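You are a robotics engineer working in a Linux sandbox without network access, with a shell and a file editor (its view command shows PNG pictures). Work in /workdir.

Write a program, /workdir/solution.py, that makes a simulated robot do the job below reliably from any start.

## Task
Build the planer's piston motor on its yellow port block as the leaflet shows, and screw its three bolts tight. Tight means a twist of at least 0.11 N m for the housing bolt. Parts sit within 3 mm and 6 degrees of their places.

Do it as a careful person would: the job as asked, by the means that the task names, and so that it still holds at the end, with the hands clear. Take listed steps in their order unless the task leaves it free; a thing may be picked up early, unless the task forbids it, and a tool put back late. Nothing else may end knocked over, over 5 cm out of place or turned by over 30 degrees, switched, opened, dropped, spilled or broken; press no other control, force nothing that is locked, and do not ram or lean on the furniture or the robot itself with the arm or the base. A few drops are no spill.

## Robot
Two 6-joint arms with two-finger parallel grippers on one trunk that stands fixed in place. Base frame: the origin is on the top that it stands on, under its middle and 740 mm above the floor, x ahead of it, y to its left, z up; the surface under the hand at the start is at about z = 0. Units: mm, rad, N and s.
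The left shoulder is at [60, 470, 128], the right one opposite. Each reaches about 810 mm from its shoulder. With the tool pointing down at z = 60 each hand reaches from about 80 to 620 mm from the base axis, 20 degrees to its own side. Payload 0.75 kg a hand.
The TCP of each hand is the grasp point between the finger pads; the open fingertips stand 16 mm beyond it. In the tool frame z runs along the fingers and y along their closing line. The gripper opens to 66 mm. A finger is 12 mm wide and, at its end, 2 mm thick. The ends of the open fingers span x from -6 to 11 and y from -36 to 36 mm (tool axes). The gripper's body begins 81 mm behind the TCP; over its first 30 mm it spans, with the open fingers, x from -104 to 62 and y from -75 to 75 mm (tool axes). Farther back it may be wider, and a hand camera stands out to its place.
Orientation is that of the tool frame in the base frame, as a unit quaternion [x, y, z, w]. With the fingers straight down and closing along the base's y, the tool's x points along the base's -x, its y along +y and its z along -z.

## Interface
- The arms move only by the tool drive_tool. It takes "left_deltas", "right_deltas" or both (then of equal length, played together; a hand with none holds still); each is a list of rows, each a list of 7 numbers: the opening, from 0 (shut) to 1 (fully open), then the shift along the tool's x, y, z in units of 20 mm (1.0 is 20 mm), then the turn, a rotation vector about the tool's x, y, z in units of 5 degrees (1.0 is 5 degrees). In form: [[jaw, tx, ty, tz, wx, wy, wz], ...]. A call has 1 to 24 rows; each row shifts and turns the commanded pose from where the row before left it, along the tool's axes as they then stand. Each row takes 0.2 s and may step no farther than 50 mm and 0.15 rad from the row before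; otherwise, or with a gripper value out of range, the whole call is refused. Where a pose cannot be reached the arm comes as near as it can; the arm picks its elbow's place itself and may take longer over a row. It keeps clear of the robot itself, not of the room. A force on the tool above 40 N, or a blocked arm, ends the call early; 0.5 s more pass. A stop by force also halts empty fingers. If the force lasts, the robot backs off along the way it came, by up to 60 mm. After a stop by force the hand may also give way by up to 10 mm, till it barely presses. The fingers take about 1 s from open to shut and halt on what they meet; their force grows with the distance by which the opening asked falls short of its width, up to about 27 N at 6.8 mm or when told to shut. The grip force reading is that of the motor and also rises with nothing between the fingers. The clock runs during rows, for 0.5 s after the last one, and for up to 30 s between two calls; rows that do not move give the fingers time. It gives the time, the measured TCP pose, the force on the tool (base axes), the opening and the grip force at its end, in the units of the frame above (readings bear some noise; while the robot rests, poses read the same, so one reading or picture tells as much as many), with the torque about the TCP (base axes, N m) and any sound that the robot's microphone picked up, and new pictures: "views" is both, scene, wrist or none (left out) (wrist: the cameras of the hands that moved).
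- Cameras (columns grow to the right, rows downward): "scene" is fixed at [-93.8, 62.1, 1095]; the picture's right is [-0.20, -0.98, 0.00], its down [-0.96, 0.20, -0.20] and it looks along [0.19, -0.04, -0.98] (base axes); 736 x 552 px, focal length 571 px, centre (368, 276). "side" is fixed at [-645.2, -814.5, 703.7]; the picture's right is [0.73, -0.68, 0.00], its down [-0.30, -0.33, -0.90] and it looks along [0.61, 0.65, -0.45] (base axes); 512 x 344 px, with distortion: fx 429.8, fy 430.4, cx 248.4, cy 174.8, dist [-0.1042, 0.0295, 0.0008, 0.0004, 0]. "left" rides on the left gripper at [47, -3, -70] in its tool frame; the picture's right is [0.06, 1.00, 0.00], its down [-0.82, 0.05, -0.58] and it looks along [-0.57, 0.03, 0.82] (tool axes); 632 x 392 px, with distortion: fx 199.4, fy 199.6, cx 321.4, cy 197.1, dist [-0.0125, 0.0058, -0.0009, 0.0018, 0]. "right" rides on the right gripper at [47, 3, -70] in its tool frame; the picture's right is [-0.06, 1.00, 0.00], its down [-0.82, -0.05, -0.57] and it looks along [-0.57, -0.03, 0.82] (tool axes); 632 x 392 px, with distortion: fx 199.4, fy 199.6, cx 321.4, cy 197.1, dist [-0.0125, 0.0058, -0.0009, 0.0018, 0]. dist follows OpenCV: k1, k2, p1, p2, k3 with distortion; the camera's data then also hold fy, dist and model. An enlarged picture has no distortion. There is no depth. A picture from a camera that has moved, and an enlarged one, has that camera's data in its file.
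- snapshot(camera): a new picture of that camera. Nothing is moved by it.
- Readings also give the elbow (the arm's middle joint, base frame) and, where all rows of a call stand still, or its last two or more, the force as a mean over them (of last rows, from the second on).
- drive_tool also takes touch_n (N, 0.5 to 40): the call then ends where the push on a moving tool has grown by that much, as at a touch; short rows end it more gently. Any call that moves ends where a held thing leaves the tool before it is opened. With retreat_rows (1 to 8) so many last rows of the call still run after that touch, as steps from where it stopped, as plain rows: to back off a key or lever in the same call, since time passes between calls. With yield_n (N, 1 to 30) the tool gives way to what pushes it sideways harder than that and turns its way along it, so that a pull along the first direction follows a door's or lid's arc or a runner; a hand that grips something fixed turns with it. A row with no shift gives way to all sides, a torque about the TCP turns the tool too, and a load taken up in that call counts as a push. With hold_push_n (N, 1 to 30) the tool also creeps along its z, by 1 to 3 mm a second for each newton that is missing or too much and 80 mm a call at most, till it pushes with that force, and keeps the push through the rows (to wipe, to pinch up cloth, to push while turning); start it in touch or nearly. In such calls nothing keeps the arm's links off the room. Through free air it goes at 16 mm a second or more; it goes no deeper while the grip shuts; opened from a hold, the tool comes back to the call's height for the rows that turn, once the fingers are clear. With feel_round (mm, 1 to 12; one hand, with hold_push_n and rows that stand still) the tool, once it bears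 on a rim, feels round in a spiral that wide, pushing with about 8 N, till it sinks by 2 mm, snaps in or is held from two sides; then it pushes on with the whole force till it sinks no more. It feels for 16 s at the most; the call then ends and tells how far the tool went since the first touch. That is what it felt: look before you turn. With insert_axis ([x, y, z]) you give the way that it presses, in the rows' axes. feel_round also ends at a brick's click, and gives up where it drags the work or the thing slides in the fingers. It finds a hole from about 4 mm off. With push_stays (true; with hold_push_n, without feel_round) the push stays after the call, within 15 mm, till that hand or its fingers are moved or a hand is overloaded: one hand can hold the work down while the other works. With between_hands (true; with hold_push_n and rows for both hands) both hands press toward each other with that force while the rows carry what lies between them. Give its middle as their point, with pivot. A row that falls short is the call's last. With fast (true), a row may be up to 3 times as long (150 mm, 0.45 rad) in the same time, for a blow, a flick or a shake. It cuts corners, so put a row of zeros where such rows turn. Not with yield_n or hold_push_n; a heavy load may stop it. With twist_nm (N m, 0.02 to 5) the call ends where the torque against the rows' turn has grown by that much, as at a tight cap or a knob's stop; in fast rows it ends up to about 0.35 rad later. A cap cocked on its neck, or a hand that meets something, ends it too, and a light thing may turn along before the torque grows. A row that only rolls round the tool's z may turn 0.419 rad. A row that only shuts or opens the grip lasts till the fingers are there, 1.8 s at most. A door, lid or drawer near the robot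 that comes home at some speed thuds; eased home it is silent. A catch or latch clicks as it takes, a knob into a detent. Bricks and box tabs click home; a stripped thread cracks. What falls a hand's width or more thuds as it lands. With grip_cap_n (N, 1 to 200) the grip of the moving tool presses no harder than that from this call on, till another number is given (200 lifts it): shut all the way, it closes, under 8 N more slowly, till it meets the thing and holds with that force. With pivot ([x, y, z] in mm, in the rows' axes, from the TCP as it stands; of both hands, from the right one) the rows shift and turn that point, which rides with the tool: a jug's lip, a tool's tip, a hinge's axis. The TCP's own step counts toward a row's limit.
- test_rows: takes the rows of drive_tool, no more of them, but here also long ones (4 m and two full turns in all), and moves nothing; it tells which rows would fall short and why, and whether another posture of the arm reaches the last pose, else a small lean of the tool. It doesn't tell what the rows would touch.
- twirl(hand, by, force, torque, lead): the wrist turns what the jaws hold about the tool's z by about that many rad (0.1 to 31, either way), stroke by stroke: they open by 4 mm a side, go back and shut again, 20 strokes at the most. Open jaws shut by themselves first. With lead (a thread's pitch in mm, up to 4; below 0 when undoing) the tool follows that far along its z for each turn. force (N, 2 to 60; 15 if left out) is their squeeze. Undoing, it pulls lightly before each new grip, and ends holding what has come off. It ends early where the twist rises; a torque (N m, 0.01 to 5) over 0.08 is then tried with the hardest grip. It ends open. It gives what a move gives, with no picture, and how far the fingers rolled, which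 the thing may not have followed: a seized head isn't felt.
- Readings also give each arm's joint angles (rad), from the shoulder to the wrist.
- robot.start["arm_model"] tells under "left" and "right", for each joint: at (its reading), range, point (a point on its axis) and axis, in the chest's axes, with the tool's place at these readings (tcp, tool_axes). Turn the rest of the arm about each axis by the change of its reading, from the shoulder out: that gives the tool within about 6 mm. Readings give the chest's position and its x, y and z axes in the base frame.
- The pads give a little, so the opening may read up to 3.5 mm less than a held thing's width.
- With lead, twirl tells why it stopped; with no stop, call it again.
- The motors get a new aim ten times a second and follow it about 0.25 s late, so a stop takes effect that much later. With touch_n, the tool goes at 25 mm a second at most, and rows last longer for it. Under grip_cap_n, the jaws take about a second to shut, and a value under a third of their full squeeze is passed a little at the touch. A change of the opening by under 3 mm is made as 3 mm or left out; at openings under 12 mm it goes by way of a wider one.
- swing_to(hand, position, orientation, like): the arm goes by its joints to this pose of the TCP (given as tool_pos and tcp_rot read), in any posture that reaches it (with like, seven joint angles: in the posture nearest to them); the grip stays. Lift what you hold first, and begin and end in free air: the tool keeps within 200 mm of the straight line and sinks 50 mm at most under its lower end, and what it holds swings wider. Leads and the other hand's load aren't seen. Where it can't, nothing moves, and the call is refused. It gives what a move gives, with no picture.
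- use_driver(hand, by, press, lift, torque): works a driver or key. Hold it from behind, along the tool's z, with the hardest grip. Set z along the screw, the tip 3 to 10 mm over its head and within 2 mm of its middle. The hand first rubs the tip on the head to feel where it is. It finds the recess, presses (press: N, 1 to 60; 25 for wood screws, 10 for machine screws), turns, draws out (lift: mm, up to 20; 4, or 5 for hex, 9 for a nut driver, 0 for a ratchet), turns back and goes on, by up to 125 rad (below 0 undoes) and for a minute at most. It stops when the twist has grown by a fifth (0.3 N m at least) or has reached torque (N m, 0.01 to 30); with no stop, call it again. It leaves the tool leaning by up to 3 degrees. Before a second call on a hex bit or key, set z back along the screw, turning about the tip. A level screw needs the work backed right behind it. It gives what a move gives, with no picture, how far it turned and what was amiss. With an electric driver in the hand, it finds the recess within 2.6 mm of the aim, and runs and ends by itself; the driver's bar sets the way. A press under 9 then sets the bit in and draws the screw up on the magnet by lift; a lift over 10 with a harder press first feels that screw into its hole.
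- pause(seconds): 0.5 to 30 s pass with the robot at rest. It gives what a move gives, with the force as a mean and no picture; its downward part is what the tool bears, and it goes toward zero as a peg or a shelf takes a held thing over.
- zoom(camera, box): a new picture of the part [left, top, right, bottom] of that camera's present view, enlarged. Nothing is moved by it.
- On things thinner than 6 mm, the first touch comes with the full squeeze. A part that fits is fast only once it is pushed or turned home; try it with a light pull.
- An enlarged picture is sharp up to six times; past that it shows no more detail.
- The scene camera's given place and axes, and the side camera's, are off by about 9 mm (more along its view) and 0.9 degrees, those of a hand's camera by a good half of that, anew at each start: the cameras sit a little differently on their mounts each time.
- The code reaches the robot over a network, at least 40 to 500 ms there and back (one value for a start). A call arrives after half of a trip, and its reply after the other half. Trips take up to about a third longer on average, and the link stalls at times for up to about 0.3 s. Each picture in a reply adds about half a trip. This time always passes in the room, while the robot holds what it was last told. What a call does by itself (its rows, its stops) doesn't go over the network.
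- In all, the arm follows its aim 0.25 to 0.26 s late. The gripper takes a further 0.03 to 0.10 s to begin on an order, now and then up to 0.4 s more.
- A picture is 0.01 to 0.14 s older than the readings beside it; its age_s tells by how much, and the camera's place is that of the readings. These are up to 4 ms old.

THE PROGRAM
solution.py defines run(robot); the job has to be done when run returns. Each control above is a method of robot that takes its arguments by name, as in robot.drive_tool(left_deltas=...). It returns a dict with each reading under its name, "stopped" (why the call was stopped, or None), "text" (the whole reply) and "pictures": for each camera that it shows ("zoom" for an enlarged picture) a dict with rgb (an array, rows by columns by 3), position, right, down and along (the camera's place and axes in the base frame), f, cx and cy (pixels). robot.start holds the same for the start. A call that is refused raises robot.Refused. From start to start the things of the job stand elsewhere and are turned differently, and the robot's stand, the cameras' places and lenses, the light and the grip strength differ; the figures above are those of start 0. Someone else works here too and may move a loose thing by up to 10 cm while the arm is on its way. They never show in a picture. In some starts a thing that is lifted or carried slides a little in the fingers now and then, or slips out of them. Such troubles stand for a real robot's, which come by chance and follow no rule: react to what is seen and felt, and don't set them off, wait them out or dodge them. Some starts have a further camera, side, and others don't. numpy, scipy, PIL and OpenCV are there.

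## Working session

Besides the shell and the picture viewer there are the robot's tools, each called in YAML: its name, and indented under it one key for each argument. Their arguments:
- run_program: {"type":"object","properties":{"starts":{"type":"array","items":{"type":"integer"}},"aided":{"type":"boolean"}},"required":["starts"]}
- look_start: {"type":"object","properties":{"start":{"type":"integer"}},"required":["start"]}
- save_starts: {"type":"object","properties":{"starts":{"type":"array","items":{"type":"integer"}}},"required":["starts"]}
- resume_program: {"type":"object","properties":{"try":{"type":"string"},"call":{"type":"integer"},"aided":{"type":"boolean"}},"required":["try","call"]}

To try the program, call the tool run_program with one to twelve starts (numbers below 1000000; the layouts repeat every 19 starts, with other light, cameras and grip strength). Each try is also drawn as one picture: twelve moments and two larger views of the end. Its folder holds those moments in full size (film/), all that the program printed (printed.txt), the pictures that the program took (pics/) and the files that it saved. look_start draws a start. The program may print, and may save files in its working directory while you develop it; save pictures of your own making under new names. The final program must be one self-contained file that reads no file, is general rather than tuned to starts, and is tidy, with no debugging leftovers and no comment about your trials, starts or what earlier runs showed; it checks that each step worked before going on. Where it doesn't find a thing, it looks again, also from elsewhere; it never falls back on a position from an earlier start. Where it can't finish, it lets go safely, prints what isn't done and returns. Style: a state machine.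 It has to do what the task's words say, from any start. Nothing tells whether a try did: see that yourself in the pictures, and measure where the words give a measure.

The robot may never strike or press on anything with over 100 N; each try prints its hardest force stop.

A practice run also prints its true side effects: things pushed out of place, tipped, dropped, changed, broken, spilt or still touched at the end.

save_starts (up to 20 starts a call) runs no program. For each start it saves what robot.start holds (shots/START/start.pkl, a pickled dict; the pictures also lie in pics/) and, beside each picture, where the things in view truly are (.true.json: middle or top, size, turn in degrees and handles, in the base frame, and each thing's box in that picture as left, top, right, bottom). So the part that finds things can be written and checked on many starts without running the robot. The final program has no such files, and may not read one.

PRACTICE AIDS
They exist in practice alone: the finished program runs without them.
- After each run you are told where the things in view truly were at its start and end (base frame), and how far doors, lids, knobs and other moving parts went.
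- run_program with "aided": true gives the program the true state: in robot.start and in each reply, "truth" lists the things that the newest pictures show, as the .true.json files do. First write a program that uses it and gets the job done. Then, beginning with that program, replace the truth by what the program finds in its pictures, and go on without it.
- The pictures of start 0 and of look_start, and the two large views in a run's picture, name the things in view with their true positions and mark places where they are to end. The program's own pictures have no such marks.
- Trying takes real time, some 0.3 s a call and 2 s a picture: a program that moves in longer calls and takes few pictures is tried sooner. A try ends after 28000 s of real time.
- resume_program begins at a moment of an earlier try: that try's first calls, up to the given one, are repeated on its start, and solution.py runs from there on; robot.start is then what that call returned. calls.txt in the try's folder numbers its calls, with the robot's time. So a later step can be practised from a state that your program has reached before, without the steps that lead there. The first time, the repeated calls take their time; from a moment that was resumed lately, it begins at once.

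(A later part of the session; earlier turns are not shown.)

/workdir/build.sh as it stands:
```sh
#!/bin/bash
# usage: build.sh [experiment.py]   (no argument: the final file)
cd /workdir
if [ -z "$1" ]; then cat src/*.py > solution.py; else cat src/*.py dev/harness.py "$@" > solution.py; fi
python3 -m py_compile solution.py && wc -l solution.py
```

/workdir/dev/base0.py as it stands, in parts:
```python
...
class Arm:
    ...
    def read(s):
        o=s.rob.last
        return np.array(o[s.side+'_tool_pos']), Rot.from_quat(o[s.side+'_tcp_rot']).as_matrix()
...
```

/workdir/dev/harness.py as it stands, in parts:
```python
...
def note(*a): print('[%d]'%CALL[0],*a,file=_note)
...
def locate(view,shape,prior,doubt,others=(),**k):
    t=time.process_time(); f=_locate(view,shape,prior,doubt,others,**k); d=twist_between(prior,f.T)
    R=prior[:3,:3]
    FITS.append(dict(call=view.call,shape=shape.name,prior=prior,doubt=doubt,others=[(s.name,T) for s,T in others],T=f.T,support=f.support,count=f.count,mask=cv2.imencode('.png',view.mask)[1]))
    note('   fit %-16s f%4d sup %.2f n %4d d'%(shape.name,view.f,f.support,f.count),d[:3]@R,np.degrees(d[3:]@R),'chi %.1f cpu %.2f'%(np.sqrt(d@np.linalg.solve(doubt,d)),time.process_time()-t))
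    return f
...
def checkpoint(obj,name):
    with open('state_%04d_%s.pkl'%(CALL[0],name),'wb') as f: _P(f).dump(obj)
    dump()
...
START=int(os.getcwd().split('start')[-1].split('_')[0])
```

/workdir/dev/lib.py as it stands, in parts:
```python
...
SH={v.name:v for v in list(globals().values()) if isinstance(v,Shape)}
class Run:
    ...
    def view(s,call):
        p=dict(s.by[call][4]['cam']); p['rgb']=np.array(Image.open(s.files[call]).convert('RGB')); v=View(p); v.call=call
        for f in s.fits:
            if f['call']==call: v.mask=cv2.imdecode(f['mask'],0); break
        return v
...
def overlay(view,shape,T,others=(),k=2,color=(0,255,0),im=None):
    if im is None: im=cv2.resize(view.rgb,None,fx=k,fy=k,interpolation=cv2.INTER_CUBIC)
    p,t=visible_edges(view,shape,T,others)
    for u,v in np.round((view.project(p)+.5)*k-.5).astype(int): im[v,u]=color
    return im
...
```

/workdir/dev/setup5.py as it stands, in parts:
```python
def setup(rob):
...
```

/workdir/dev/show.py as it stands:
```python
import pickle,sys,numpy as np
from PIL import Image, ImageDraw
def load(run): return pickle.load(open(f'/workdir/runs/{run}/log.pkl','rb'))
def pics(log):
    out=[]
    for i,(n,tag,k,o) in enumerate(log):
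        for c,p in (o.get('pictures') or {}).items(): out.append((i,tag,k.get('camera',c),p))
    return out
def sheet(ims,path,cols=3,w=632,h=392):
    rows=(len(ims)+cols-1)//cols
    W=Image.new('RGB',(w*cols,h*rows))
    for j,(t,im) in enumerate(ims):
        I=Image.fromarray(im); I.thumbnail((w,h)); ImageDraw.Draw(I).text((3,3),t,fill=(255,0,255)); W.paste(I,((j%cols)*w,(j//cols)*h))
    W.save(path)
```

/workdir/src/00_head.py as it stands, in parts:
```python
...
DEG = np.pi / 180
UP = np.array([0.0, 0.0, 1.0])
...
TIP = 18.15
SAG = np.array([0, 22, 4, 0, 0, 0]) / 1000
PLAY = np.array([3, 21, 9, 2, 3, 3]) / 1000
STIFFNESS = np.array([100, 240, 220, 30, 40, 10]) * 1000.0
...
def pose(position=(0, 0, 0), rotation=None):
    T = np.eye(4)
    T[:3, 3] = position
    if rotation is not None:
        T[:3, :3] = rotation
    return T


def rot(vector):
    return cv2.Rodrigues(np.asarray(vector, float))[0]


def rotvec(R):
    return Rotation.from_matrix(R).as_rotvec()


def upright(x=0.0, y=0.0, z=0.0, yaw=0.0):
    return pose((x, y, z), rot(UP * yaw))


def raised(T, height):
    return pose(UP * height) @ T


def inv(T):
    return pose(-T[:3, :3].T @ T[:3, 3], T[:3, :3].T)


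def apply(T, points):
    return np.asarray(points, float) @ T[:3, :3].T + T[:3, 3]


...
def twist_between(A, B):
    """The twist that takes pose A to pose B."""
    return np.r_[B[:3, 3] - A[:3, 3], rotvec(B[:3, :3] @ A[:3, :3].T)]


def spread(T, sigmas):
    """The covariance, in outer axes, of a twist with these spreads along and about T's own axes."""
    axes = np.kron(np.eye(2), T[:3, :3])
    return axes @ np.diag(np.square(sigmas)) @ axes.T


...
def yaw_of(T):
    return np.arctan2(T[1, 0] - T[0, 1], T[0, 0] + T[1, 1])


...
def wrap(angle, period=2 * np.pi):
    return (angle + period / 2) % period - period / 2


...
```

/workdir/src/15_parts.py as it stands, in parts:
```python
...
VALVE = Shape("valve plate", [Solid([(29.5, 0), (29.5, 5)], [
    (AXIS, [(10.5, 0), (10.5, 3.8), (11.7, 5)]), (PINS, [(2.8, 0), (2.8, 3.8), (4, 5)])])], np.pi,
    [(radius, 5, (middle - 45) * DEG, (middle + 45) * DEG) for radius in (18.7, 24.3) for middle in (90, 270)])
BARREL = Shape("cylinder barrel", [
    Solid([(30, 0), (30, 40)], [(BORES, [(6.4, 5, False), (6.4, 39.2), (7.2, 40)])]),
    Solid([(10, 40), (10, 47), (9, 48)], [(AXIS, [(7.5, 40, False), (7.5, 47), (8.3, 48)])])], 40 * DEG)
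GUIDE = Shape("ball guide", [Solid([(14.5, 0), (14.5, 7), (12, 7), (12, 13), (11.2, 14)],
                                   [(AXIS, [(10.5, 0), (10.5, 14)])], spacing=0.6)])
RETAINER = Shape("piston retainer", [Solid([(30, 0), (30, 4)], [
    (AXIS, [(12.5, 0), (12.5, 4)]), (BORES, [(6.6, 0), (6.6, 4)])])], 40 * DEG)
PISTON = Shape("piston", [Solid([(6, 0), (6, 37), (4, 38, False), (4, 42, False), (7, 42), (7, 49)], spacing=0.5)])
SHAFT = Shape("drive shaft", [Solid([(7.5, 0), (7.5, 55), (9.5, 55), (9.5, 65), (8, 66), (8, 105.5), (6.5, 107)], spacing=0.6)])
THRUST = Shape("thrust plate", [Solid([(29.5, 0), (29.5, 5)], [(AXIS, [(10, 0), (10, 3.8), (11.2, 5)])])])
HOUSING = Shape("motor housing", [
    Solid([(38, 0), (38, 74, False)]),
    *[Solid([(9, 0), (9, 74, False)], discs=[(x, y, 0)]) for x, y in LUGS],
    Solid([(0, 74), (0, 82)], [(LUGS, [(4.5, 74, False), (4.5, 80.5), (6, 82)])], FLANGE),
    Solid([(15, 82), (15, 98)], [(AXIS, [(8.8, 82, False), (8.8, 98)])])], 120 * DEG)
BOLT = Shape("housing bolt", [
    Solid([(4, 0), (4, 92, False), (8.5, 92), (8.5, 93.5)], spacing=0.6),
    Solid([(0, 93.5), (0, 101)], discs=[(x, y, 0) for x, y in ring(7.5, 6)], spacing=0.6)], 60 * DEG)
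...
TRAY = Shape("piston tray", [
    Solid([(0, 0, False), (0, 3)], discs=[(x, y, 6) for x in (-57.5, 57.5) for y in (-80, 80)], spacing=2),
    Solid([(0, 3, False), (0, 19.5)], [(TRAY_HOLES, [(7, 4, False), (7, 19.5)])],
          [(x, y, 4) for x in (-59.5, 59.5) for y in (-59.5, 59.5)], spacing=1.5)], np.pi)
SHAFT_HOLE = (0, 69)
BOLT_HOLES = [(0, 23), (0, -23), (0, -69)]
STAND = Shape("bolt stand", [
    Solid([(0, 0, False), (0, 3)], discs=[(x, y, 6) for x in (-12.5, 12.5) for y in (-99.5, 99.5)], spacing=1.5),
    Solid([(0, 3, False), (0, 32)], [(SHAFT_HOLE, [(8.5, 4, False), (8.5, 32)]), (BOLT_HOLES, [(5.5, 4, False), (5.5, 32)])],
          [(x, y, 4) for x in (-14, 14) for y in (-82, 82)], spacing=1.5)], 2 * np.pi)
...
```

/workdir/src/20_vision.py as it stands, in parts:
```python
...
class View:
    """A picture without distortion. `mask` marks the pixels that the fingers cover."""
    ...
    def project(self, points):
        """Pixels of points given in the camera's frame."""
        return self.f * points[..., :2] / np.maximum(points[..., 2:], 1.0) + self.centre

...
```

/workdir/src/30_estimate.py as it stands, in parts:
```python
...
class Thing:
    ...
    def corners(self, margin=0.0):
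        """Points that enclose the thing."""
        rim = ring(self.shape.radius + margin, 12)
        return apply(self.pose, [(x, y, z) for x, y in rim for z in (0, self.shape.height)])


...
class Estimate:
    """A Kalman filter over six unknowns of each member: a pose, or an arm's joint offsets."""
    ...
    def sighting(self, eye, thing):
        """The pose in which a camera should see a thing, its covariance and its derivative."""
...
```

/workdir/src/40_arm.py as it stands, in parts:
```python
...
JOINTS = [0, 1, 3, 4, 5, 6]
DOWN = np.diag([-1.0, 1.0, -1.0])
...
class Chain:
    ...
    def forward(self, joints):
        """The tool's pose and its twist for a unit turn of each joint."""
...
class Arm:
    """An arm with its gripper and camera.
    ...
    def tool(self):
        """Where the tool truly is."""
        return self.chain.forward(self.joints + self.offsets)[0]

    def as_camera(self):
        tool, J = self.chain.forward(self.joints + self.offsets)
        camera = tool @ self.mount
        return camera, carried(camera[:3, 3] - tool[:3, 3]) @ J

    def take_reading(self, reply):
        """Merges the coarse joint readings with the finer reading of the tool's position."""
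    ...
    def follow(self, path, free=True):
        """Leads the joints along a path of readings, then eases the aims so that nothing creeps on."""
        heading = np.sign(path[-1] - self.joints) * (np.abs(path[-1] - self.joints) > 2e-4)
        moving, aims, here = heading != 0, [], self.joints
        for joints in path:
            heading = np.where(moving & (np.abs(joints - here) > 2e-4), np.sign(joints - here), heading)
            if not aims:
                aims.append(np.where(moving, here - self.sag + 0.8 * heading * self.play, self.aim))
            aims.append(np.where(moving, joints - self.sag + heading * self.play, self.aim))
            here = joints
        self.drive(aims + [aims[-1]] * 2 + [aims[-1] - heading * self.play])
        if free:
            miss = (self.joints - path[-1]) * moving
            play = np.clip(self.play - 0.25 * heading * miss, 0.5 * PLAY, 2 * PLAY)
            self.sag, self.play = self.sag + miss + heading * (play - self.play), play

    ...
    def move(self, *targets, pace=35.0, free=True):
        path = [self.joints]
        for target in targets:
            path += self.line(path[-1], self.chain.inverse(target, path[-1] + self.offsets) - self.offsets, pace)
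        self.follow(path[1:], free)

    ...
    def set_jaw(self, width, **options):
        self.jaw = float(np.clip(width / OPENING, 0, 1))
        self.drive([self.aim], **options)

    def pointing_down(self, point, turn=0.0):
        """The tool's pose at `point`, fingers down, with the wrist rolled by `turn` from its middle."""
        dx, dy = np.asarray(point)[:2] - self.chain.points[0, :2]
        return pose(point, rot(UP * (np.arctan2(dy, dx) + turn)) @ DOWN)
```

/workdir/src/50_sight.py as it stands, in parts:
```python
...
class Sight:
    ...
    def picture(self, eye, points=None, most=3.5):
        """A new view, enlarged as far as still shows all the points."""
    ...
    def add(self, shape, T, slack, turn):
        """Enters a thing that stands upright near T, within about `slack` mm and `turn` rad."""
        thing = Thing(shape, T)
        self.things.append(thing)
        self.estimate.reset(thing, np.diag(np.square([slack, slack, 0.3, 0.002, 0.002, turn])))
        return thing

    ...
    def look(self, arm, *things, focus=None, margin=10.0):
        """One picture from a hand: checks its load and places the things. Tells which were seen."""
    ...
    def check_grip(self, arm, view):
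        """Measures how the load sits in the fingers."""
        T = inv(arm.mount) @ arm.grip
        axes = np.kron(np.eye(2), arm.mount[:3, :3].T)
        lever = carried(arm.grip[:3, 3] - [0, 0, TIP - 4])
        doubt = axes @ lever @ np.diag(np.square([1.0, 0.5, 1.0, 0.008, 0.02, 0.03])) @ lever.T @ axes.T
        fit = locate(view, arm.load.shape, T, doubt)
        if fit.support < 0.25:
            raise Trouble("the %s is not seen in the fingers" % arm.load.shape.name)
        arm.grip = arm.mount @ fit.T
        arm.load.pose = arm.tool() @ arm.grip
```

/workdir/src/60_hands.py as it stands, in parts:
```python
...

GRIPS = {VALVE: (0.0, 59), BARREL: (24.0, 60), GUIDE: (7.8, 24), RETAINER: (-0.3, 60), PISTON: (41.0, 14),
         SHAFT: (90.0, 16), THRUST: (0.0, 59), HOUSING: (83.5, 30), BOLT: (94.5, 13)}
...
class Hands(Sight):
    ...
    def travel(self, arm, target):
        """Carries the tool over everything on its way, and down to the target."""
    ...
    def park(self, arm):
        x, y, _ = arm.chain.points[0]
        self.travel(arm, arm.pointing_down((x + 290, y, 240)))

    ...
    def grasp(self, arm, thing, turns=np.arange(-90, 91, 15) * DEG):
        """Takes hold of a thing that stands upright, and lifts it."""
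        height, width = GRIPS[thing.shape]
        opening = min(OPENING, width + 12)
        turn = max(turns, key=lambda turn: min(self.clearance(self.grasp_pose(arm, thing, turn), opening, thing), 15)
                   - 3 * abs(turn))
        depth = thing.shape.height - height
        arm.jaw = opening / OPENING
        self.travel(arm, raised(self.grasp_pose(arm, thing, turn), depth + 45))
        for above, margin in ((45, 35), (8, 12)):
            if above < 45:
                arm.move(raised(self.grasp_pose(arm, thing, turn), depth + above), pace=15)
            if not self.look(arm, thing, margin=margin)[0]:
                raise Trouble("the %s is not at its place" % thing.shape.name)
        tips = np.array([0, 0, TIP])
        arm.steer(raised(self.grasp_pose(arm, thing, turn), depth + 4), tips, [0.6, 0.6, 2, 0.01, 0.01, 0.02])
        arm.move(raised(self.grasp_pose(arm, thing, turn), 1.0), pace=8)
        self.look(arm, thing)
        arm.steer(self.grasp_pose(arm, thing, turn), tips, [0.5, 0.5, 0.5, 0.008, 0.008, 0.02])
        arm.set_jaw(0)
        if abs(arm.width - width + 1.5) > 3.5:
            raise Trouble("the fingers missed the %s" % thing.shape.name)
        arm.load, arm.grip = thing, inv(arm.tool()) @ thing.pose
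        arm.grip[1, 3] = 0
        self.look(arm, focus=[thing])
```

```bash
cd /workdir && cat > dev/c5.py <<'E'
from lib import *
r=Run('008_start2'); st=pickle.load(open('/workdir/shots/2/start.pkl','rb'))
class Rb: start=st
E=Estimate(); arms={s:Arm(Rb,s,E) for s in ('left','right')}
for s,a in arms.items():
    print(s,a.mount[:3,3],st['arm_model'][s]['tcp'],st[s+'_tool_pos'],a.chain.tool[:3,3],st['pictures'][s]['position'],st['arm_model'][s]['at'],st[s+'_joint angles'])
last=st
for e in r.log:
    if e[1] in('drive_tool','swing_to'):
        last=e[4]
        for a in arms.values(): a.take_reading(e[4])
    elif e[1]=='zoom' and e[3]['camera'] in arms:
        a=arms[e[3]['camera']]; p=dict(e[4]['cam']); p['rgb']=np.zeros((4,4,3),'u1'); v=View(p)
        T=a.chain.forward(a.joints)[0]; Tr=pose(last[a.name+'_tool_pos'],Rotation.from_quat(last[a.name+'_tcp_rot']).as_matrix())
        c=a.chain.forward(np.array(last[a.name+'_joint angles'])[JOINTS])[0]
        print(e[0],a.name,'cam in read tool',(inv(Tr)@v.given)[:3,3],'fk-read',T[:3,3]-Tr[:3,3],1000*twist_between(Tr,T)[3:],'coarse-read',c[:3,3]-Tr[:3,3])
E
python3 dev/c5.py
```

```text
left [ 48.06  -3.55 -69.27] [397.0, 470.3, 175.9] [396.9, 470.4, 303.9] [397.  470.2 303.9] [349.7 466.8 373.7] [-0.00157, -0.037, 0.0, 1.35996, 0.00122, 1.83033, -0.00349] [-0.002, -0.037, 0.0, 1.36, 0.002, 1.831, -0.003]
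right [ 47.84   2.9  -69.57] [294.6, -334.4, 179.0] [294.5, -334.4, 307.0] [ 294.6 -334.5  307. ] [ 247.1 -331.4  376.8] [0.525, -0.25656, 0.0, 1.58022, -0.00087, 1.82527, 0.52185] [0.525, -0.257, 0.0, 1.58, -0.002, 1.826, 0.522]
13 right cam in read tool [ 47.32   3.28 -69.47] fk-read [ 0.   -0.02 -0.02] [0.22 0.72 0.41] coarse-read [ 0.14 -0.19 -0.44]
14 right cam in read tool [ 47.32   3.28 -69.47] fk-read [ 0.   -0.02 -0.02] [0.22 0.72 0.41] coarse-read [ 0.14 -0.19 -0.44]
16 right cam in read tool [ 46.93   3.33 -69.69] fk-read [ 0.   -0.02  0.  ] [1.64 1.07 0.44] coarse-read [ 0.09 -0.12  0.  ]
18 right cam in read tool [ 47.64   3.22 -69.81] fk-read [-0.03 -0.02 -0.02] [0.   0.77 0.59] coarse-read [-0.52 -0.1  -0.54]
20 right cam in read tool [ 47.23   3.4  -69.65] fk-read [ 0.03 -0.02  0.02] [ 0.29 -1.6   1.49] coarse-read [ 0.3  -0.09  0.25]
22 right cam in read tool [ 46.63   3.17 -69.89] fk-read [-0.03  0.    0.01] [-0.6   1.02 -1.97] coarse-read [-0.28  0.08  0.11]
25 right cam in read tool [ 47.53   3.7  -69.89] fk-read [ 0.04  0.01 -0.03] [1.43 0.12 2.05] coarse-read [ 0.26 -0.04 -0.28]
27 right cam in read tool [ 46.77   3.4  -69.59] fk-read [-0.03 -0.02  0.03] [ 0.39  0.85 -0.24] coarse-read [-0.2  -0.04  0.31]
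30 left cam in read tool [ 46.69  -3.56 -69.01] fk-read [ 0.02 -0.02 -0.01] [-0.34  0.59  0.67] coarse-read [ 0.28 -0.04 -0.2 ]
31 left cam in read tool [ 46.69  -3.56 -69.01] fk-read [ 0.02 -0.02 -0.01] [-0.34  0.59  0.67] coarse-read [ 0.28 -0.04 -0.2 ]
33 left cam in read tool [ 48.05  -3.83 -69.49] fk-read [-0.    0.04  0.02] [-0.93 -0.95 -0.7 ] coarse-read [0.12 0.19 0.42]
35 left cam in read tool [ 46.77  -3.38 -69.38] fk-read [-0.02  0.02 -0.  ] [ 0.5  -0.13 -1.01] coarse-read [-0.23  0.13 -0.16]
38 right cam in read tool [ 46.97   3.36 -69.58] fk-read [ 0.04 -0.01  0.03] [0.33 2.01 0.65] coarse-read [0.37 0.1  0.29]
40 right cam in read tool [ 47.04   3.65 -69.83] fk-read [ 0.04  0.01 -0.01] [ 0.7   0.51 -0.03] coarse-read [0.31 0.12 0.07]
44 right cam in read tool [ 47.07   3.27 -69.7 ] fk-read [ 0.01  0.01 -0.  ] [-1.59 -0.84 -0.1 ] coarse-read [0.07 0.12 0.06]
49 right cam in read tool [ 46.92   3.36 -69.49] fk-read [ 0.   -0.03  0.02] [-0.53 -0.81 -0.4 ] coarse-read [ 0.02 -0.31 -0.07]
51 right cam in read tool [ 47.09   3.34 -69.81] fk-read [ 0.   -0.02  0.  ] [-0.52  1.01  1.39] coarse-read [ 0.   -0.18 -0.08]
```

```bash
cd /workdir
python3 - <<'E'
import re
p='/workdir/src/00_head.py'; s=open(p).read()
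s=s.replace("SAG = np.array([0, 22, 4, 0, 0, 0]) / 1000\nPLAY = np.array([3, 21, 9, 2, 3, 3]) / 1000","SAG = np.array([0, 22, 5, 0, 1, 0]) / 1000\nPLAY = np.array([3, 22, 8, 2.5, 3.5, 3]) / 1000\nLEARNING = np.array([0.3, 0.7, 0.4, 0.2, 0.3, 0.2])")
open(p,'w').write(s)
p='/workdir/src/40_arm.py'; s=open(p).read()
s=s.replace("miss = (self.joints - path[-1]) * moving\n","miss = (self.joints - path[-1]) * moving * LEARNING\n")
open(p,'w').write(s)
p='/workdir/src/60_hands.py'; s=open(p).read()
s=s.replace("[0.6, 0.6, 2, 0.01, 0.01, 0.02]","[1, 1, 2.5, 0.015, 0.015, 0.02]").replace("[0.5, 0.5, 0.5, 0.008, 0.008, 0.02]","[0.8, 0.8, 1.1, 0.012, 0.012, 0.02]")
s=s.replace("GUIDE: (7.8, 24)","GUIDE: (2.0, 29)")
open(p,'w').write(s)
E
cat > dev/e6.py <<'E'
def cam_pose(arm,c,dist,elev,turn=0.0,off=0.0):
    """tool pose whose camera looks at c from dist, elev rad above it"""
    R0=arm.pointing_down(c,turn)[:3,:3]; out=-R0[:,0]
    pitch=55*DEG-elev-off
    R=R0@rot([0,-pitch,0]); assert R[:,2]@out>-0.3
    eye=c-dist*(out*np.cos(elev)-UP*np.sin(elev))
    return pose(eye-R@arm.mount[:3,3],R)
def shot(S,arm,t,tag):
    S.robot.tag=tag
    v=S.picture(arm,t.corners(8),6); Tc,doubt,_=S.estimate.sighting(arm,t)
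    locate(v,t.shape,Tc,spread(Tc,[4,4,4,.02,.02,.03])); S.robot.tag=''
def show(S,arm,t):
    other=S.right if arm is S.left else S.left; sg=1 if arm is S.left else -1
    hang=arm.grip[2,3]; mid=np.array([235,sg*30,175.]); home=other.tool()
    arm.move(raised(arm.tool(),235-arm.tool()[2,3]),arm.pointing_down(mid+UP*(hang-min(t.shape.height/2,35))))
    S.look(arm,focus=[t]); c=apply(t.pose,UP*t.shape.height/2); note('shown',t.shape.name,arm.grip[:3,3],arm.width)
    T=cam_pose(other,c,175+t.shape.radius,0,off=8*DEG); other.move(raised(T@pose((0,0,-30)),30),T); shot(S,other,t,'side')
    A=arm.tool(); to=other.as_camera()[0][:3,3]-c; to[2]=0; to/=np.linalg.norm(to)
    R=rot(np.cross(-UP,to)*30*DEG); arm.move(pose(c+R@(A[:3,3]-c),R@A[:3,:3])); t.pose=arm.tool()@arm.grip; shot(S,other,t,'under')
    arm.move(A); other.move(raised(T@pose((0,0,-30)),30)); other.move(home)
def dev_main(rob):
    S=setup(rob); checkpoint(S,'setup')
    tray,stand=S.by[TRAY.name],S.by[STAND.name]
    todo={0:[VALVE,BARREL,GUIDE],1:[RETAINER,THRUST,HOUSING],2:[PISTON],3:[SHAFT],4:[BOLT]}[START]
    if START==2:
        for k in range(4):
            arm=S.left; arm.move(raised(arm.tool(),10*(-1)**k))
            for w in (0,0.5,3):
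                if w: o=rob.pause(seconds=w)
                o=rob.last; v=S.picture(arm); Tr=pose(o['left_tool_pos'],Rotation.from_quat(o['left_tcp_rot']).as_matrix()); note('sync',k,w,Tr[:3,3],v.given[:3,3],(inv(Tr)@v.given)[:3,3])
    for sh in todo:
        arm=S.left
        if START>1:
            arm=S.right; S.park(S.left)
            base,xy={PISTON:(tray,(0,0)),SHAFT:(stand,SHAFT_HOLE),BOLT:(stand,BOLT_HOLES[1])}[sh]
            t=S.add(sh,base.pose@upright(*xy,4),1.5,1.0)
            if sh is BOLT:
                S.travel(arm,arm.pointing_down(apply(t.pose,UP*170))); S.look(arm,stand,t)
                turns=wrap(yaw_of(t.pose)-yaw_of(arm.pointing_down(t.pose[:3,3])@pose(rotation=DOWN)),60*DEG)+np.array([0.0])
        else: t=S.by[sh.name]
        S.grasp(arm,t,*([turns] if sh is BOLT else [])); note('grasped',arm.width,arm.grip[:3,3],rotvec(arm.grip[:3,:3]@DOWN)/DEG); T=arm.tool()
        arm.move(raised(T,40),pace=8); S.look(arm,focus=[t]); note('lifted',arm.width,arm.grip[:3,3],rotvec(arm.grip[:3,:3]@DOWN)/DEG)
        show(S,arm,t)
        if START<2:
            arm.move(raised(T,150),raised(T,20)); arm.move(raised(T,-1),pace=5,free=False); arm.load=None; arm.set_jaw(66); arm.move(raised(T,60),pace=15)
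        checkpoint(S,'shown')
E
sed -i 's/if fit.support < 0.25:/if fit.support < 0.15:/' src/50_sight.py
./build.sh dev/setup5.py dev/e6.py
```

```text
1118 solution.py
```

run_program:
  starts: [0,1,2,3,4]

```text
start 0: the program ran to its end; ended at 219 s after 90 calls; force stops 0; side effects: none; picture: runs/013_start0/film.png
truly, at the start (base frame, mm): valve plate middle [75.0, 145.0, 16.0], turned -70.0 degrees; cylinder barrel middle [175.0, 179.0, 24.0], turned -86.0 degrees; ball guide middle [295.0, 129.0, 7.0], turned -108.0 degrees; piston retainer middle [75.0, 235.0, 15.0], turned -90.0 degrees; motor piston middle [59.0, -169.0, 29.0], turned -90.0 degrees; motor piston middle [59.0, -215.0, 29.0], turned -90.0 degrees; motor piston middle [59.0, -261.0, 29.0], turned -90.0 degrees; motor piston middle [105.0, -169.0, 29.0], turned -90.0 degrees; motor piston middle [105.0, -215.0, 29.0], turned -90.0 degrees; motor piston middle [105.0, -261.0, 29.0], turned -90.0 degrees; motor piston middle [151.0, -169.0, 29.0], turned -90.0 degrees; motor piston middle [151.0, -215.0, 29.0], turned -90.0 degrees; motor piston middle [151.0, -261.0, 29.0], turned -90.0 degrees; drive shaft middle [250.0, -166.0, 58.0], turned -90.0 degrees; thrust plate middle [75.0, 325.0, 16.0], turned -90.0 degrees; motor housing middle [210.0, 320.0, 49.0], turned -80.0 degrees
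truly, at the end (base frame, mm): valve plate middle [74.0, 144.0, 16.0], turned -70.0 degrees; cylinder barrel middle [174.0, 178.0, 24.0], turned -86.0 degrees; ball guide middle [328.0, 188.0, 7.0], turned -107.0 degrees; piston retainer middle [75.0, 235.0, 15.0], turned -90.0 degrees; motor piston middle [59.0, -169.0, 29.0], turned -90.0 degrees; motor piston middle [59.0, -215.0, 29.0], turned -90.0 degrees; motor piston middle [59.0, -261.0, 29.0], turned -90.0 degrees; motor piston middle [105.0, -169.0, 29.0], turned -90.0 degrees; motor piston middle [105.0, -215.0, 29.0], turned -90.0 degrees; motor piston middle [105.0, -261.0, 29.0], turned -90.0 degrees; motor piston middle [151.0, -169.0, 29.0], turned -90.0 degrees; motor piston middle [151.0, -215.0, 29.0], turned -90.0 degrees; motor piston middle [151.0, -261.0, 29.0], turned -90.0 degrees; drive shaft middle [250.0, -166.0, 58.0], turned -90.0 degrees; thrust plate middle [75.0, 325.0, 16.0], turned -90.0 degrees; motor housing middle [210.0, 320.0, 49.0], turned -80.0 degrees
Traceback (most recent call last):
  File "solution.py", line 1043, in run
    try: dev_main(rob)
         ~~~~~~~~^^^^^
  File "solution.py", line 1113, in dev_main
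    S.grasp(arm,t,*([turns] if sh is BOLT else [])); note('grasped',arm.width,arm.grip[:3,3],rotvec(arm.grip[:3,:3]@DOWN)/DEG); T=arm.tool()
    ~~~~~~~^^^^^^^^^^^^^^^^^^^^^^^^^^^^^^^^^^^^^^^^
  File "solution.py", line 973, in grasp
    raise Trouble("the %s is not at its place" % thing.shape.name)
<run_path>.Trouble: the ball guide is not at its place
calls 90 wall 284 cpu 67

start 1: the program ran to its end; ended at 241 s after 109 calls; force stops 0; side effects: none; picture: runs/013_start1/film.png
truly, at the start (base frame, mm): valve plate middle [75.0, 145.0, 16.0], turned -70.0 degrees; cylinder barrel middle [180.0, 167.0, 24.0], turned -102.0 degrees; ball guide middle [262.0, 170.0, 7.0], turned -65.0 degrees; piston retainer middle [75.0, 235.0, 15.0], turned -90.0 degrees; motor piston middle [59.0, -169.0, 29.0], turned -90.0 degrees; motor piston middle [59.0, -215.0, 29.0], turned -90.0 degrees; motor piston middle [59.0, -261.0, 29.0], turned -90.0 degrees; motor piston middle [105.0, -169.0, 29.0], turned -90.0 degrees; motor piston middle [105.0, -215.0, 29.0], turned -90.0 degrees; motor piston middle [105.0, -261.0, 29.0], turned -90.0 degrees; motor piston middle [151.0, -169.0, 29.0], turned -90.0 degrees; motor piston middle [151.0, -215.0, 29.0], turned -90.0 degrees; motor piston middle [151.0, -261.0, 29.0], turned -90.0 degrees; drive shaft middle [250.0, -166.0, 58.0], turned -90.0 degrees; thrust plate middle [75.0, 325.0, 16.0], turned -90.0 degrees; motor housing middle [226.0, 285.0, 49.0], turned -89.0 degrees
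truly, at the end (base frame, mm): valve plate middle [75.0, 145.0, 16.0], turned -70.0 degrees; cylinder barrel middle [180.0, 167.0, 24.0], turned -102.0 degrees; ball guide middle [262.0, 170.0, 7.0], turned -65.0 degrees; piston retainer middle [76.0, 235.0, 15.0], turned -90.0 degrees; motor piston middle [59.0, -169.0, 29.0], turned -90.0 degrees; motor piston middle [59.0, -215.0, 29.0], turned -90.0 degrees; motor piston middle [59.0, -261.0, 29.0], turned -90.0 degrees; motor piston middle [105.0, -169.0, 29.0], turned -90.0 degrees; motor piston middle [105.0, -215.0, 29.0], turned -90.0 degrees; motor piston middle [105.0, -261.0, 29.0], turned -90.0 degrees; motor piston middle [151.0, -169.0, 29.0], turned -90.0 degrees; motor piston middle [151.0, -215.0, 29.0], turned -90.0 degrees; motor piston middle [151.0, -261.0, 29.0], turned -90.0 degrees; drive shaft middle [250.0, -166.0, 58.0], turned -90.0 degrees; thrust plate middle [74.0, 322.0, 16.0], turned -92.0 degrees; motor housing middle [224.0, 285.0, 49.0], turned -84.0 degrees
calls 109 wall 321 cpu 67

start 2: the program ran to its end; ended at 163 s after 81 calls; force stops 0; side effects: motor piston is still touched; picture: runs/013_start2/film.png
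truly, at the start (base frame, mm): valve plate middle [75.0, 145.0, 16.0], turned -70.0 degrees; cylinder barrel middle [161.0, 146.0, 24.0], turned -96.0 degrees; ball guide middle [236.0, 163.0, 7.0], turned -112.0 degrees; piston retainer middle [75.0, 235.0, 15.0], turned -90.0 degrees; motor piston middle [59.0, -169.0, 29.0], turned -90.0 degrees; motor piston middle [59.0, -215.0, 29.0], turned -90.0 degrees; motor piston middle [59.0, -261.0, 29.0], turned -90.0 degrees; motor piston middle [105.0, -169.0, 29.0], turned -90.0 degrees; motor piston middle [105.0, -215.0, 29.0], turned -90.0 degrees; motor piston middle [105.0, -261.0, 29.0], turned -90.0 degrees; motor piston middle [151.0, -169.0, 29.0], turned -90.0 degrees; motor piston middle [151.0, -215.0, 29.0], turned -90.0 degrees; motor piston middle [151.0, -261.0, 29.0], turned -90.0 degrees; drive shaft middle [250.0, -166.0, 58.0], turned -90.0 degrees; thrust plate middle [75.0, 325.0, 16.0], turned -90.0 degrees; motor housing middle [286.0, 265.0, 49.0], turned -102.0 degrees
truly, at the end (base frame, mm): valve plate middle [75.0, 145.0, 16.0], turned -70.0 degrees; cylinder barrel middle [161.0, 146.0, 24.0], turned -96.0 degrees; ball guide middle [236.0, 163.0, 7.0], turned -112.0 degrees; piston retainer middle [75.0, 235.0, 15.0], turned -90.0 degrees; motor piston middle [59.0, -169.0, 29.0], turned -90.0 degrees; motor piston middle [59.0, -215.0, 29.0], turned -90.0 degrees; motor piston middle [59.0, -261.0, 29.0], turned -90.0 degrees; motor piston middle [105.0, -169.0, 29.0], turned -90.0 degrees; motor piston middle [240.0, -32.0, 170.0], turned -104.0 degrees; motor piston middle [105.0, -261.0, 29.0], turned -90.0 degrees; motor piston middle [151.0, -169.0, 29.0], turned -90.0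 degrees; motor piston middle [151.0, -215.0, 29.0], turned -90.0 degrees; motor piston middle [151.0, -261.0, 29.0], turned -90.0 degrees; drive shaft middle [250.0, -166.0, 58.0], turned -90.0 degrees; thrust plate middle [75.0, 325.0, 16.0], turned -90.0 degrees; motor housing middle [286.0, 265.0, 49.0], turned -102.0 degrees
calls 81 wall 242 cpu 64

start 3: the program ran to its end; ended at 161 s after 57 calls; force stops 0; side effects: motor shaft is still touched; picture: runs/013_start3/film.png
truly, at the start (base frame, mm): valve plate middle [75.0, 145.0, 16.0], turned -70.0 degrees; cylinder barrel middle [174.0, 146.0, 24.0], turned -76.0 degrees; ball guide middle [307.0, 158.0, 7.0], turned -117.0 degrees; piston retainer middle [75.0, 235.0, 15.0], turned -90.0 degrees; motor piston middle [59.0, -169.0, 29.0], turned -90.0 degrees; motor piston middle [59.0, -215.0, 29.0], turned -90.0 degrees; motor piston middle [59.0, -261.0, 29.0], turned -90.0 degrees; motor piston middle [105.0, -169.0, 29.0], turned -90.0 degrees; motor piston middle [105.0, -215.0, 29.0], turned -90.0 degrees; motor piston middle [105.0, -261.0, 29.0], turned -90.0 degrees; motor piston middle [151.0, -169.0, 29.0], turned -90.0 degrees; motor piston middle [151.0, -215.0, 29.0], turned -90.0 degrees; motor piston middle [151.0, -261.0, 29.0], turned -90.0 degrees; drive shaft middle [250.0, -166.0, 58.0], turned -90.0 degrees; thrust plate middle [75.0, 325.0, 16.0], turned -90.0 degrees; motor housing middle [290.0, 276.0, 49.0], turned -80.0 degrees
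truly, at the end (base frame, mm): valve plate middle [75.0, 145.0, 16.0], turned -70.0 degrees; cylinder barrel middle [174.0, 146.0, 24.0], turned -76.0 degrees; ball guide middle [307.0, 158.0, 7.0], turned -117.0 degrees; piston retainer middle [75.0, 235.0, 15.0], turned -90.0 degrees; motor piston middle [59.0, -169.0, 29.0], turned -90.0 degrees; motor piston middle [59.0, -215.0, 29.0], turned -90.0 degrees; motor piston middle [59.0, -261.0, 29.0], turned -90.0 degrees; motor piston middle [105.0, -169.0, 29.0], turned -90.0 degrees; motor piston middle [105.0, -215.0, 29.0], turned -90.0 degrees; motor piston middle [105.0, -261.0, 29.0], turned -90.0 degrees; motor piston middle [151.0, -169.0, 29.0], turned -90.0 degrees; motor piston middle [151.0, -215.0, 29.0], turned -90.0 degrees; motor piston middle [151.0, -261.0, 29.0], turned -90.0 degrees; drive shaft middle [244.0, -35.0, 188.0], turned -82.0 degrees; thrust plate middle [75.0, 325.0, 16.0], turned -90.0 degrees; motor housing middle [290.0, 276.0, 49.0], turned -80.0 degrees
calls 57 wall 239 cpu 65

start 4: the program ran to its end; ended at 148 s after 59 calls; force stops 0; side effects: motor bolt is still touched; picture: runs/013_start4/film.png
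truly, at the start (base frame, mm): valve plate middle [75.0, 145.0, 16.0], turned -70.0 degrees; cylinder barrel middle [165.0, 177.0, 24.0], turned -84.0 degrees; ball guide middle [237.0, 138.0, 7.0], turned -82.0 degrees; piston retainer middle [75.0, 235.0, 15.0], turned -90.0 degrees; motor piston middle [59.0, -169.0, 29.0], turned -90.0 degrees; motor piston middle [59.0, -215.0, 29.0], turned -90.0 degrees; motor piston middle [59.0, -261.0, 29.0], turned -90.0 degrees; motor piston middle [105.0, -169.0, 29.0], turned -90.0 degrees; motor piston middle [105.0, -215.0, 29.0], turned -90.0 degrees; motor piston middle [105.0, -261.0, 29.0], turned -90.0 degrees; motor piston middle [151.0, -169.0, 29.0], turned -90.0 degrees; motor piston middle [151.0, -215.0, 29.0], turned -90.0 degrees; motor piston middle [151.0, -261.0, 29.0], turned -90.0 degrees; drive shaft middle [250.0, -166.0, 58.0], turned -90.0 degrees; thrust plate middle [75.0, 325.0, 16.0], turned -90.0 degrees; motor housing middle [255.0, 313.0, 49.0], turned -98.0 degrees
truly, at the end (base frame, mm): valve plate middle [75.0, 145.0, 16.0], turned -70.0 degrees; cylinder barrel middle [165.0, 177.0, 24.0], turned -84.0 degrees; ball guide middle [237.0, 138.0, 7.0], turned -82.0 degrees; piston retainer middle [75.0, 235.0, 15.0], turned -90.0 degrees; motor piston middle [59.0, -169.0, 29.0], turned -90.0 degrees; motor piston middle [59.0, -215.0, 29.0], turned -90.0 degrees; motor piston middle [59.0, -261.0, 29.0], turned -90.0 degrees; motor piston middle [105.0, -169.0, 29.0], turned -90.0 degrees; motor piston middle [105.0, -215.0, 29.0], turned -90.0 degrees; motor piston middle [105.0, -261.0, 29.0], turned -90.0 degrees; motor piston middle [151.0, -169.0, 29.0], turned -90.0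 degrees; motor piston middle [151.0, -215.0, 29.0], turned -90.0 degrees; motor piston middle [151.0, -261.0, 29.0], turned -90.0 degrees; drive shaft middle [250.0, -166.0, 58.0], turned -90.0 degrees; thrust plate middle [75.0, 325.0, 16.0], turned -90.0 degrees; motor housing middle [255.0, 313.0, 49.0], turned -98.0 degrees
calls 59 wall 231 cpu 65
```

```bash
cd /workdir && grep sync runs/013_start2/notes.txt; cat > dev/c6.py <<'E'
from lib import *
ims=[]
for name in sys.argv[1:]:
    r=Run(name)
    for e in r.log:
        if e[1]=='zoom' and e[2]:
            v=r.view(e[0]); f=[f for f in r.fits if f['call']==e[0]][0]
            ims.append(('%s %d %s f%d %.2f'%(name[-6:],e[0],e[2],v.f,f['support']),v.rgb))
sheet(ims,'/workdir/pics/c1.png',3,632,392)
E
python3 dev/c6.py 013_start0 013_start1
```

```text
[37] sync 0 0 [212.2  -5.4 146.9] [216.5  40.1 216.9] [ 46.66  -3.72 -69.26]
[39] sync 0 0.5 [212.1  -5.4 146.7] [216.4  40.1 216.8] [ 46.66  -3.72 -69.36]
[41] sync 0 3 [211.9  -5.2 146.4] [216.2  40.3 216.5] [ 46.66  -3.78 -69.37]
[43] sync 1 0 [211.7  -5.  137.5] [216.2  40.4 207.8] [ 46.61  -3.55 -69.56]
[45] sync 1 0.5 [211.8  -5.3 137.9] [216.2  40.2 208.1] [ 46.49  -3.65 -69.59]
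[47] sync 1 3 [211.9  -5.8 138.7] [216.5  39.7 208.5] [ 46.44  -3.36 -69.25]
[49] sync 2 0 [212.1  -6.  148. ] [216.4  39.7 217.7] [ 46.56  -3.71 -69.16]
[51] sync 2 0.5 [212.1  -5.8 147.6] [216.4  39.8 217.5] [ 46.47  -3.67 -69.36]
[53] sync 2 3 [211.8  -5.6 147.3] [216.3  40.1 217.3] [ 46.7   -3.61 -69.39]
[55] sync 3 0 [211.5  -4.6 139. ] [216.3  40.7 209.3] [ 46.5   -3.13 -69.61]
[57] sync 3 0.5 [211.5  -4.8 139.1] [216.3  40.5 209.4] [ 46.5   -3.13 -69.61]
[59] sync 3 3 [211.5  -5.4 139.5] [216.   40.1 209.5] [ 46.51  -3.56 -69.39]
```

View /workdir/pics/c1.png

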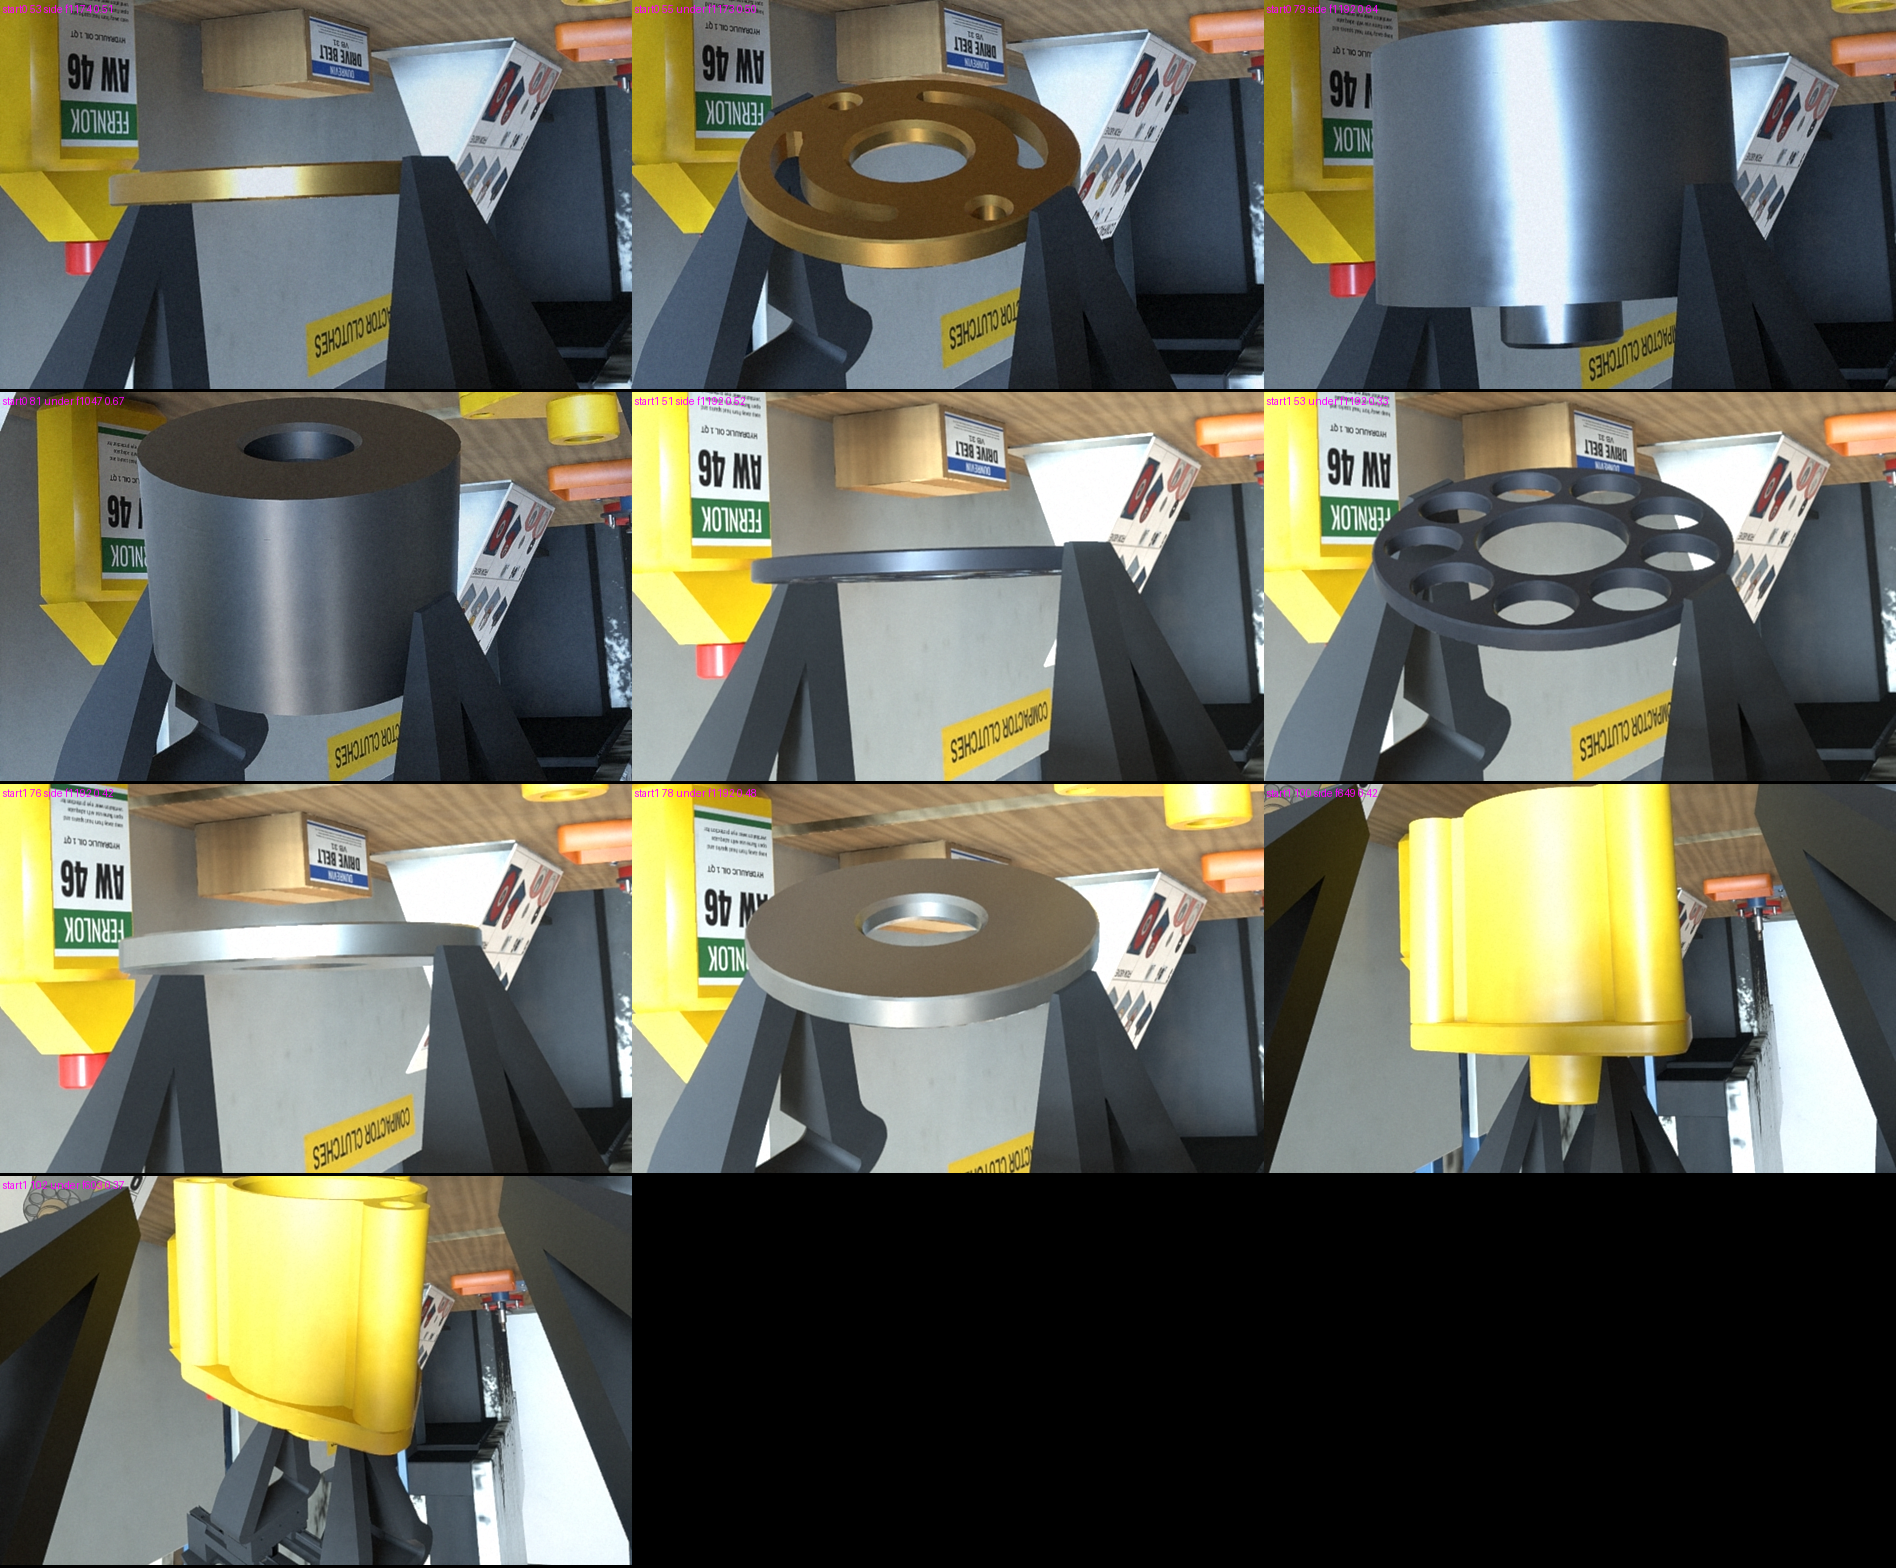

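```bash
cd /workdir && cat > dev/c6.py <<'E'
from lib import *
ims=[]
for name in sys.argv[1:]:
    r=Run(name)
    for e in r.log:
        if e[1]=='zoom' and e[2]:
            v=r.view(e[0]); f=[f for f in r.fits if f['call']==e[0]][0]
            im=overlay(v,SH[f['shape']],f['T'],k=2) if 0 else cv2.resize(v.rgb,None,fx=2,fy=2,interpolation=cv2.INTER_CUBIC)
            u=int(v.project(f['T'][:3,3])[0]*2); u=np.clip(u,160,1264-160)
            ims.append(('%s %d %s f%d %.2f'%(name[-6:],e[0],e[2],v.f,f['support']),np.ascontiguousarray(im[::-1,u-160:u+160][:,::-1])))
sheet(ims,'/workdir/pics/c1.png',6,320,784)
E
python3 dev/c6.py 013_start2 013_start3 013_start4; grep -E "grasped|lifted|shown" runs/013_start*/notes.txt
```

```text
runs/013_start0/notes.txt:[47] grasped 58.4 [ 1.82 -0.04 19.  ] [   0.12   -0.09 -107.13]
runs/013_start0/notes.txt:[49] lifted 58.4 [ 2.11 -0.03 18.45] [  -0.32    0.65 -107.05]
runs/013_start0/notes.txt:[51] shown valve plate [ 2.27 -0.01 18.17] 58.4
runs/013_start0/notes.txt:[73] grasped 59.5 [ 2.07  0.01 42.88] [ -0.33   0.34 -72.2 ]
runs/013_start0/notes.txt:[75] lifted 59.5 [ 2.07 -0.   42.85] [ -0.31   0.32 -72.2 ]
runs/013_start0/notes.txt:[77] shown cylinder barrel [ 2.05 -0.01 42.89] 59.5
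runs/013_start0/notes.txt:    S.grasp(arm,t,*([turns] if sh is BOLT else [])); note('grasped',arm.width,arm.grip[:3,3],rotvec(arm.grip[:3,:3]@DOWN)/DEG); T=arm.tool()
runs/013_start1/notes.txt:[45] grasped 59.2 [ 1.87  0.09 18.39] [ -0.01   0.52 -85.83]
runs/013_start1/notes.txt:[47] lifted 59.2 [ 1.85  0.05 18.42] [  0.17   0.44 -85.85]
runs/013_start1/notes.txt:[49] shown piston retainer [ 1.82  0.09 18.49] 59.2
runs/013_start1/notes.txt:[70] grasped 58.1 [ 1.11  0.05 18.42] [ -0.08   0.38 -84.39]
runs/013_start1/notes.txt:[72] lifted 58.1 [ 1.06  0.06 18.35] [ -0.42   0.99 -84.4 ]
runs/013_start1/notes.txt:[74] shown thrust plate [ 1.51  0.06 21.98] 57.8
runs/013_start1/notes.txt:[94] grasped 30.6 [  1.52  -0.92 102.46] [   0.06    0.72 -171.08]
runs/013_start1/notes.txt:[96] lifted 30.6 [  1.69  -0.68 102.25] [   0.05    0.49 -171.18]
runs/013_start1/notes.txt:[98] shown motor housing [  1.97  -0.56 102.48] 30.6
runs/013_start2/notes.txt:[70] grasped 12.5 [ 1.75  0.14 59.  ] [ 0.17  0.7  73.12]
runs/013_start2/notes.txt:[72] lifted 12.5 [ 0.9  -0.   59.32] [-0.23 -0.   73.1 ]
runs/013_start2/notes.txt:[74] shown piston [ 1.06  0.02 58.76] 12.5
runs/013_start3/notes.txt:[46] grasped 15.1 [  2.82   1.01 109.03] [ 0.28  1.66 67.53]
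runs/013_start3/notes.txt:[48] lifted 15.1 [  0.19   1.19 109.42] [-0.57  0.58 67.56]
runs/013_start3/notes.txt:[50] shown drive shaft [  3.     1.99 108.42] 15.1
runs/013_start4/notes.txt:[48] grasped 12.0 [  0.86   0.14 113.04] [-0.68 -1.05 60.02]
runs/013_start4/notes.txt:[50] lifted 12.0 [  1.73   0.19 112.78] [-0.48 -0.65 59.84]
runs/013_start4/notes.txt:[52] shown housing bolt [  1.58   0.18 112.72] 12.0
```

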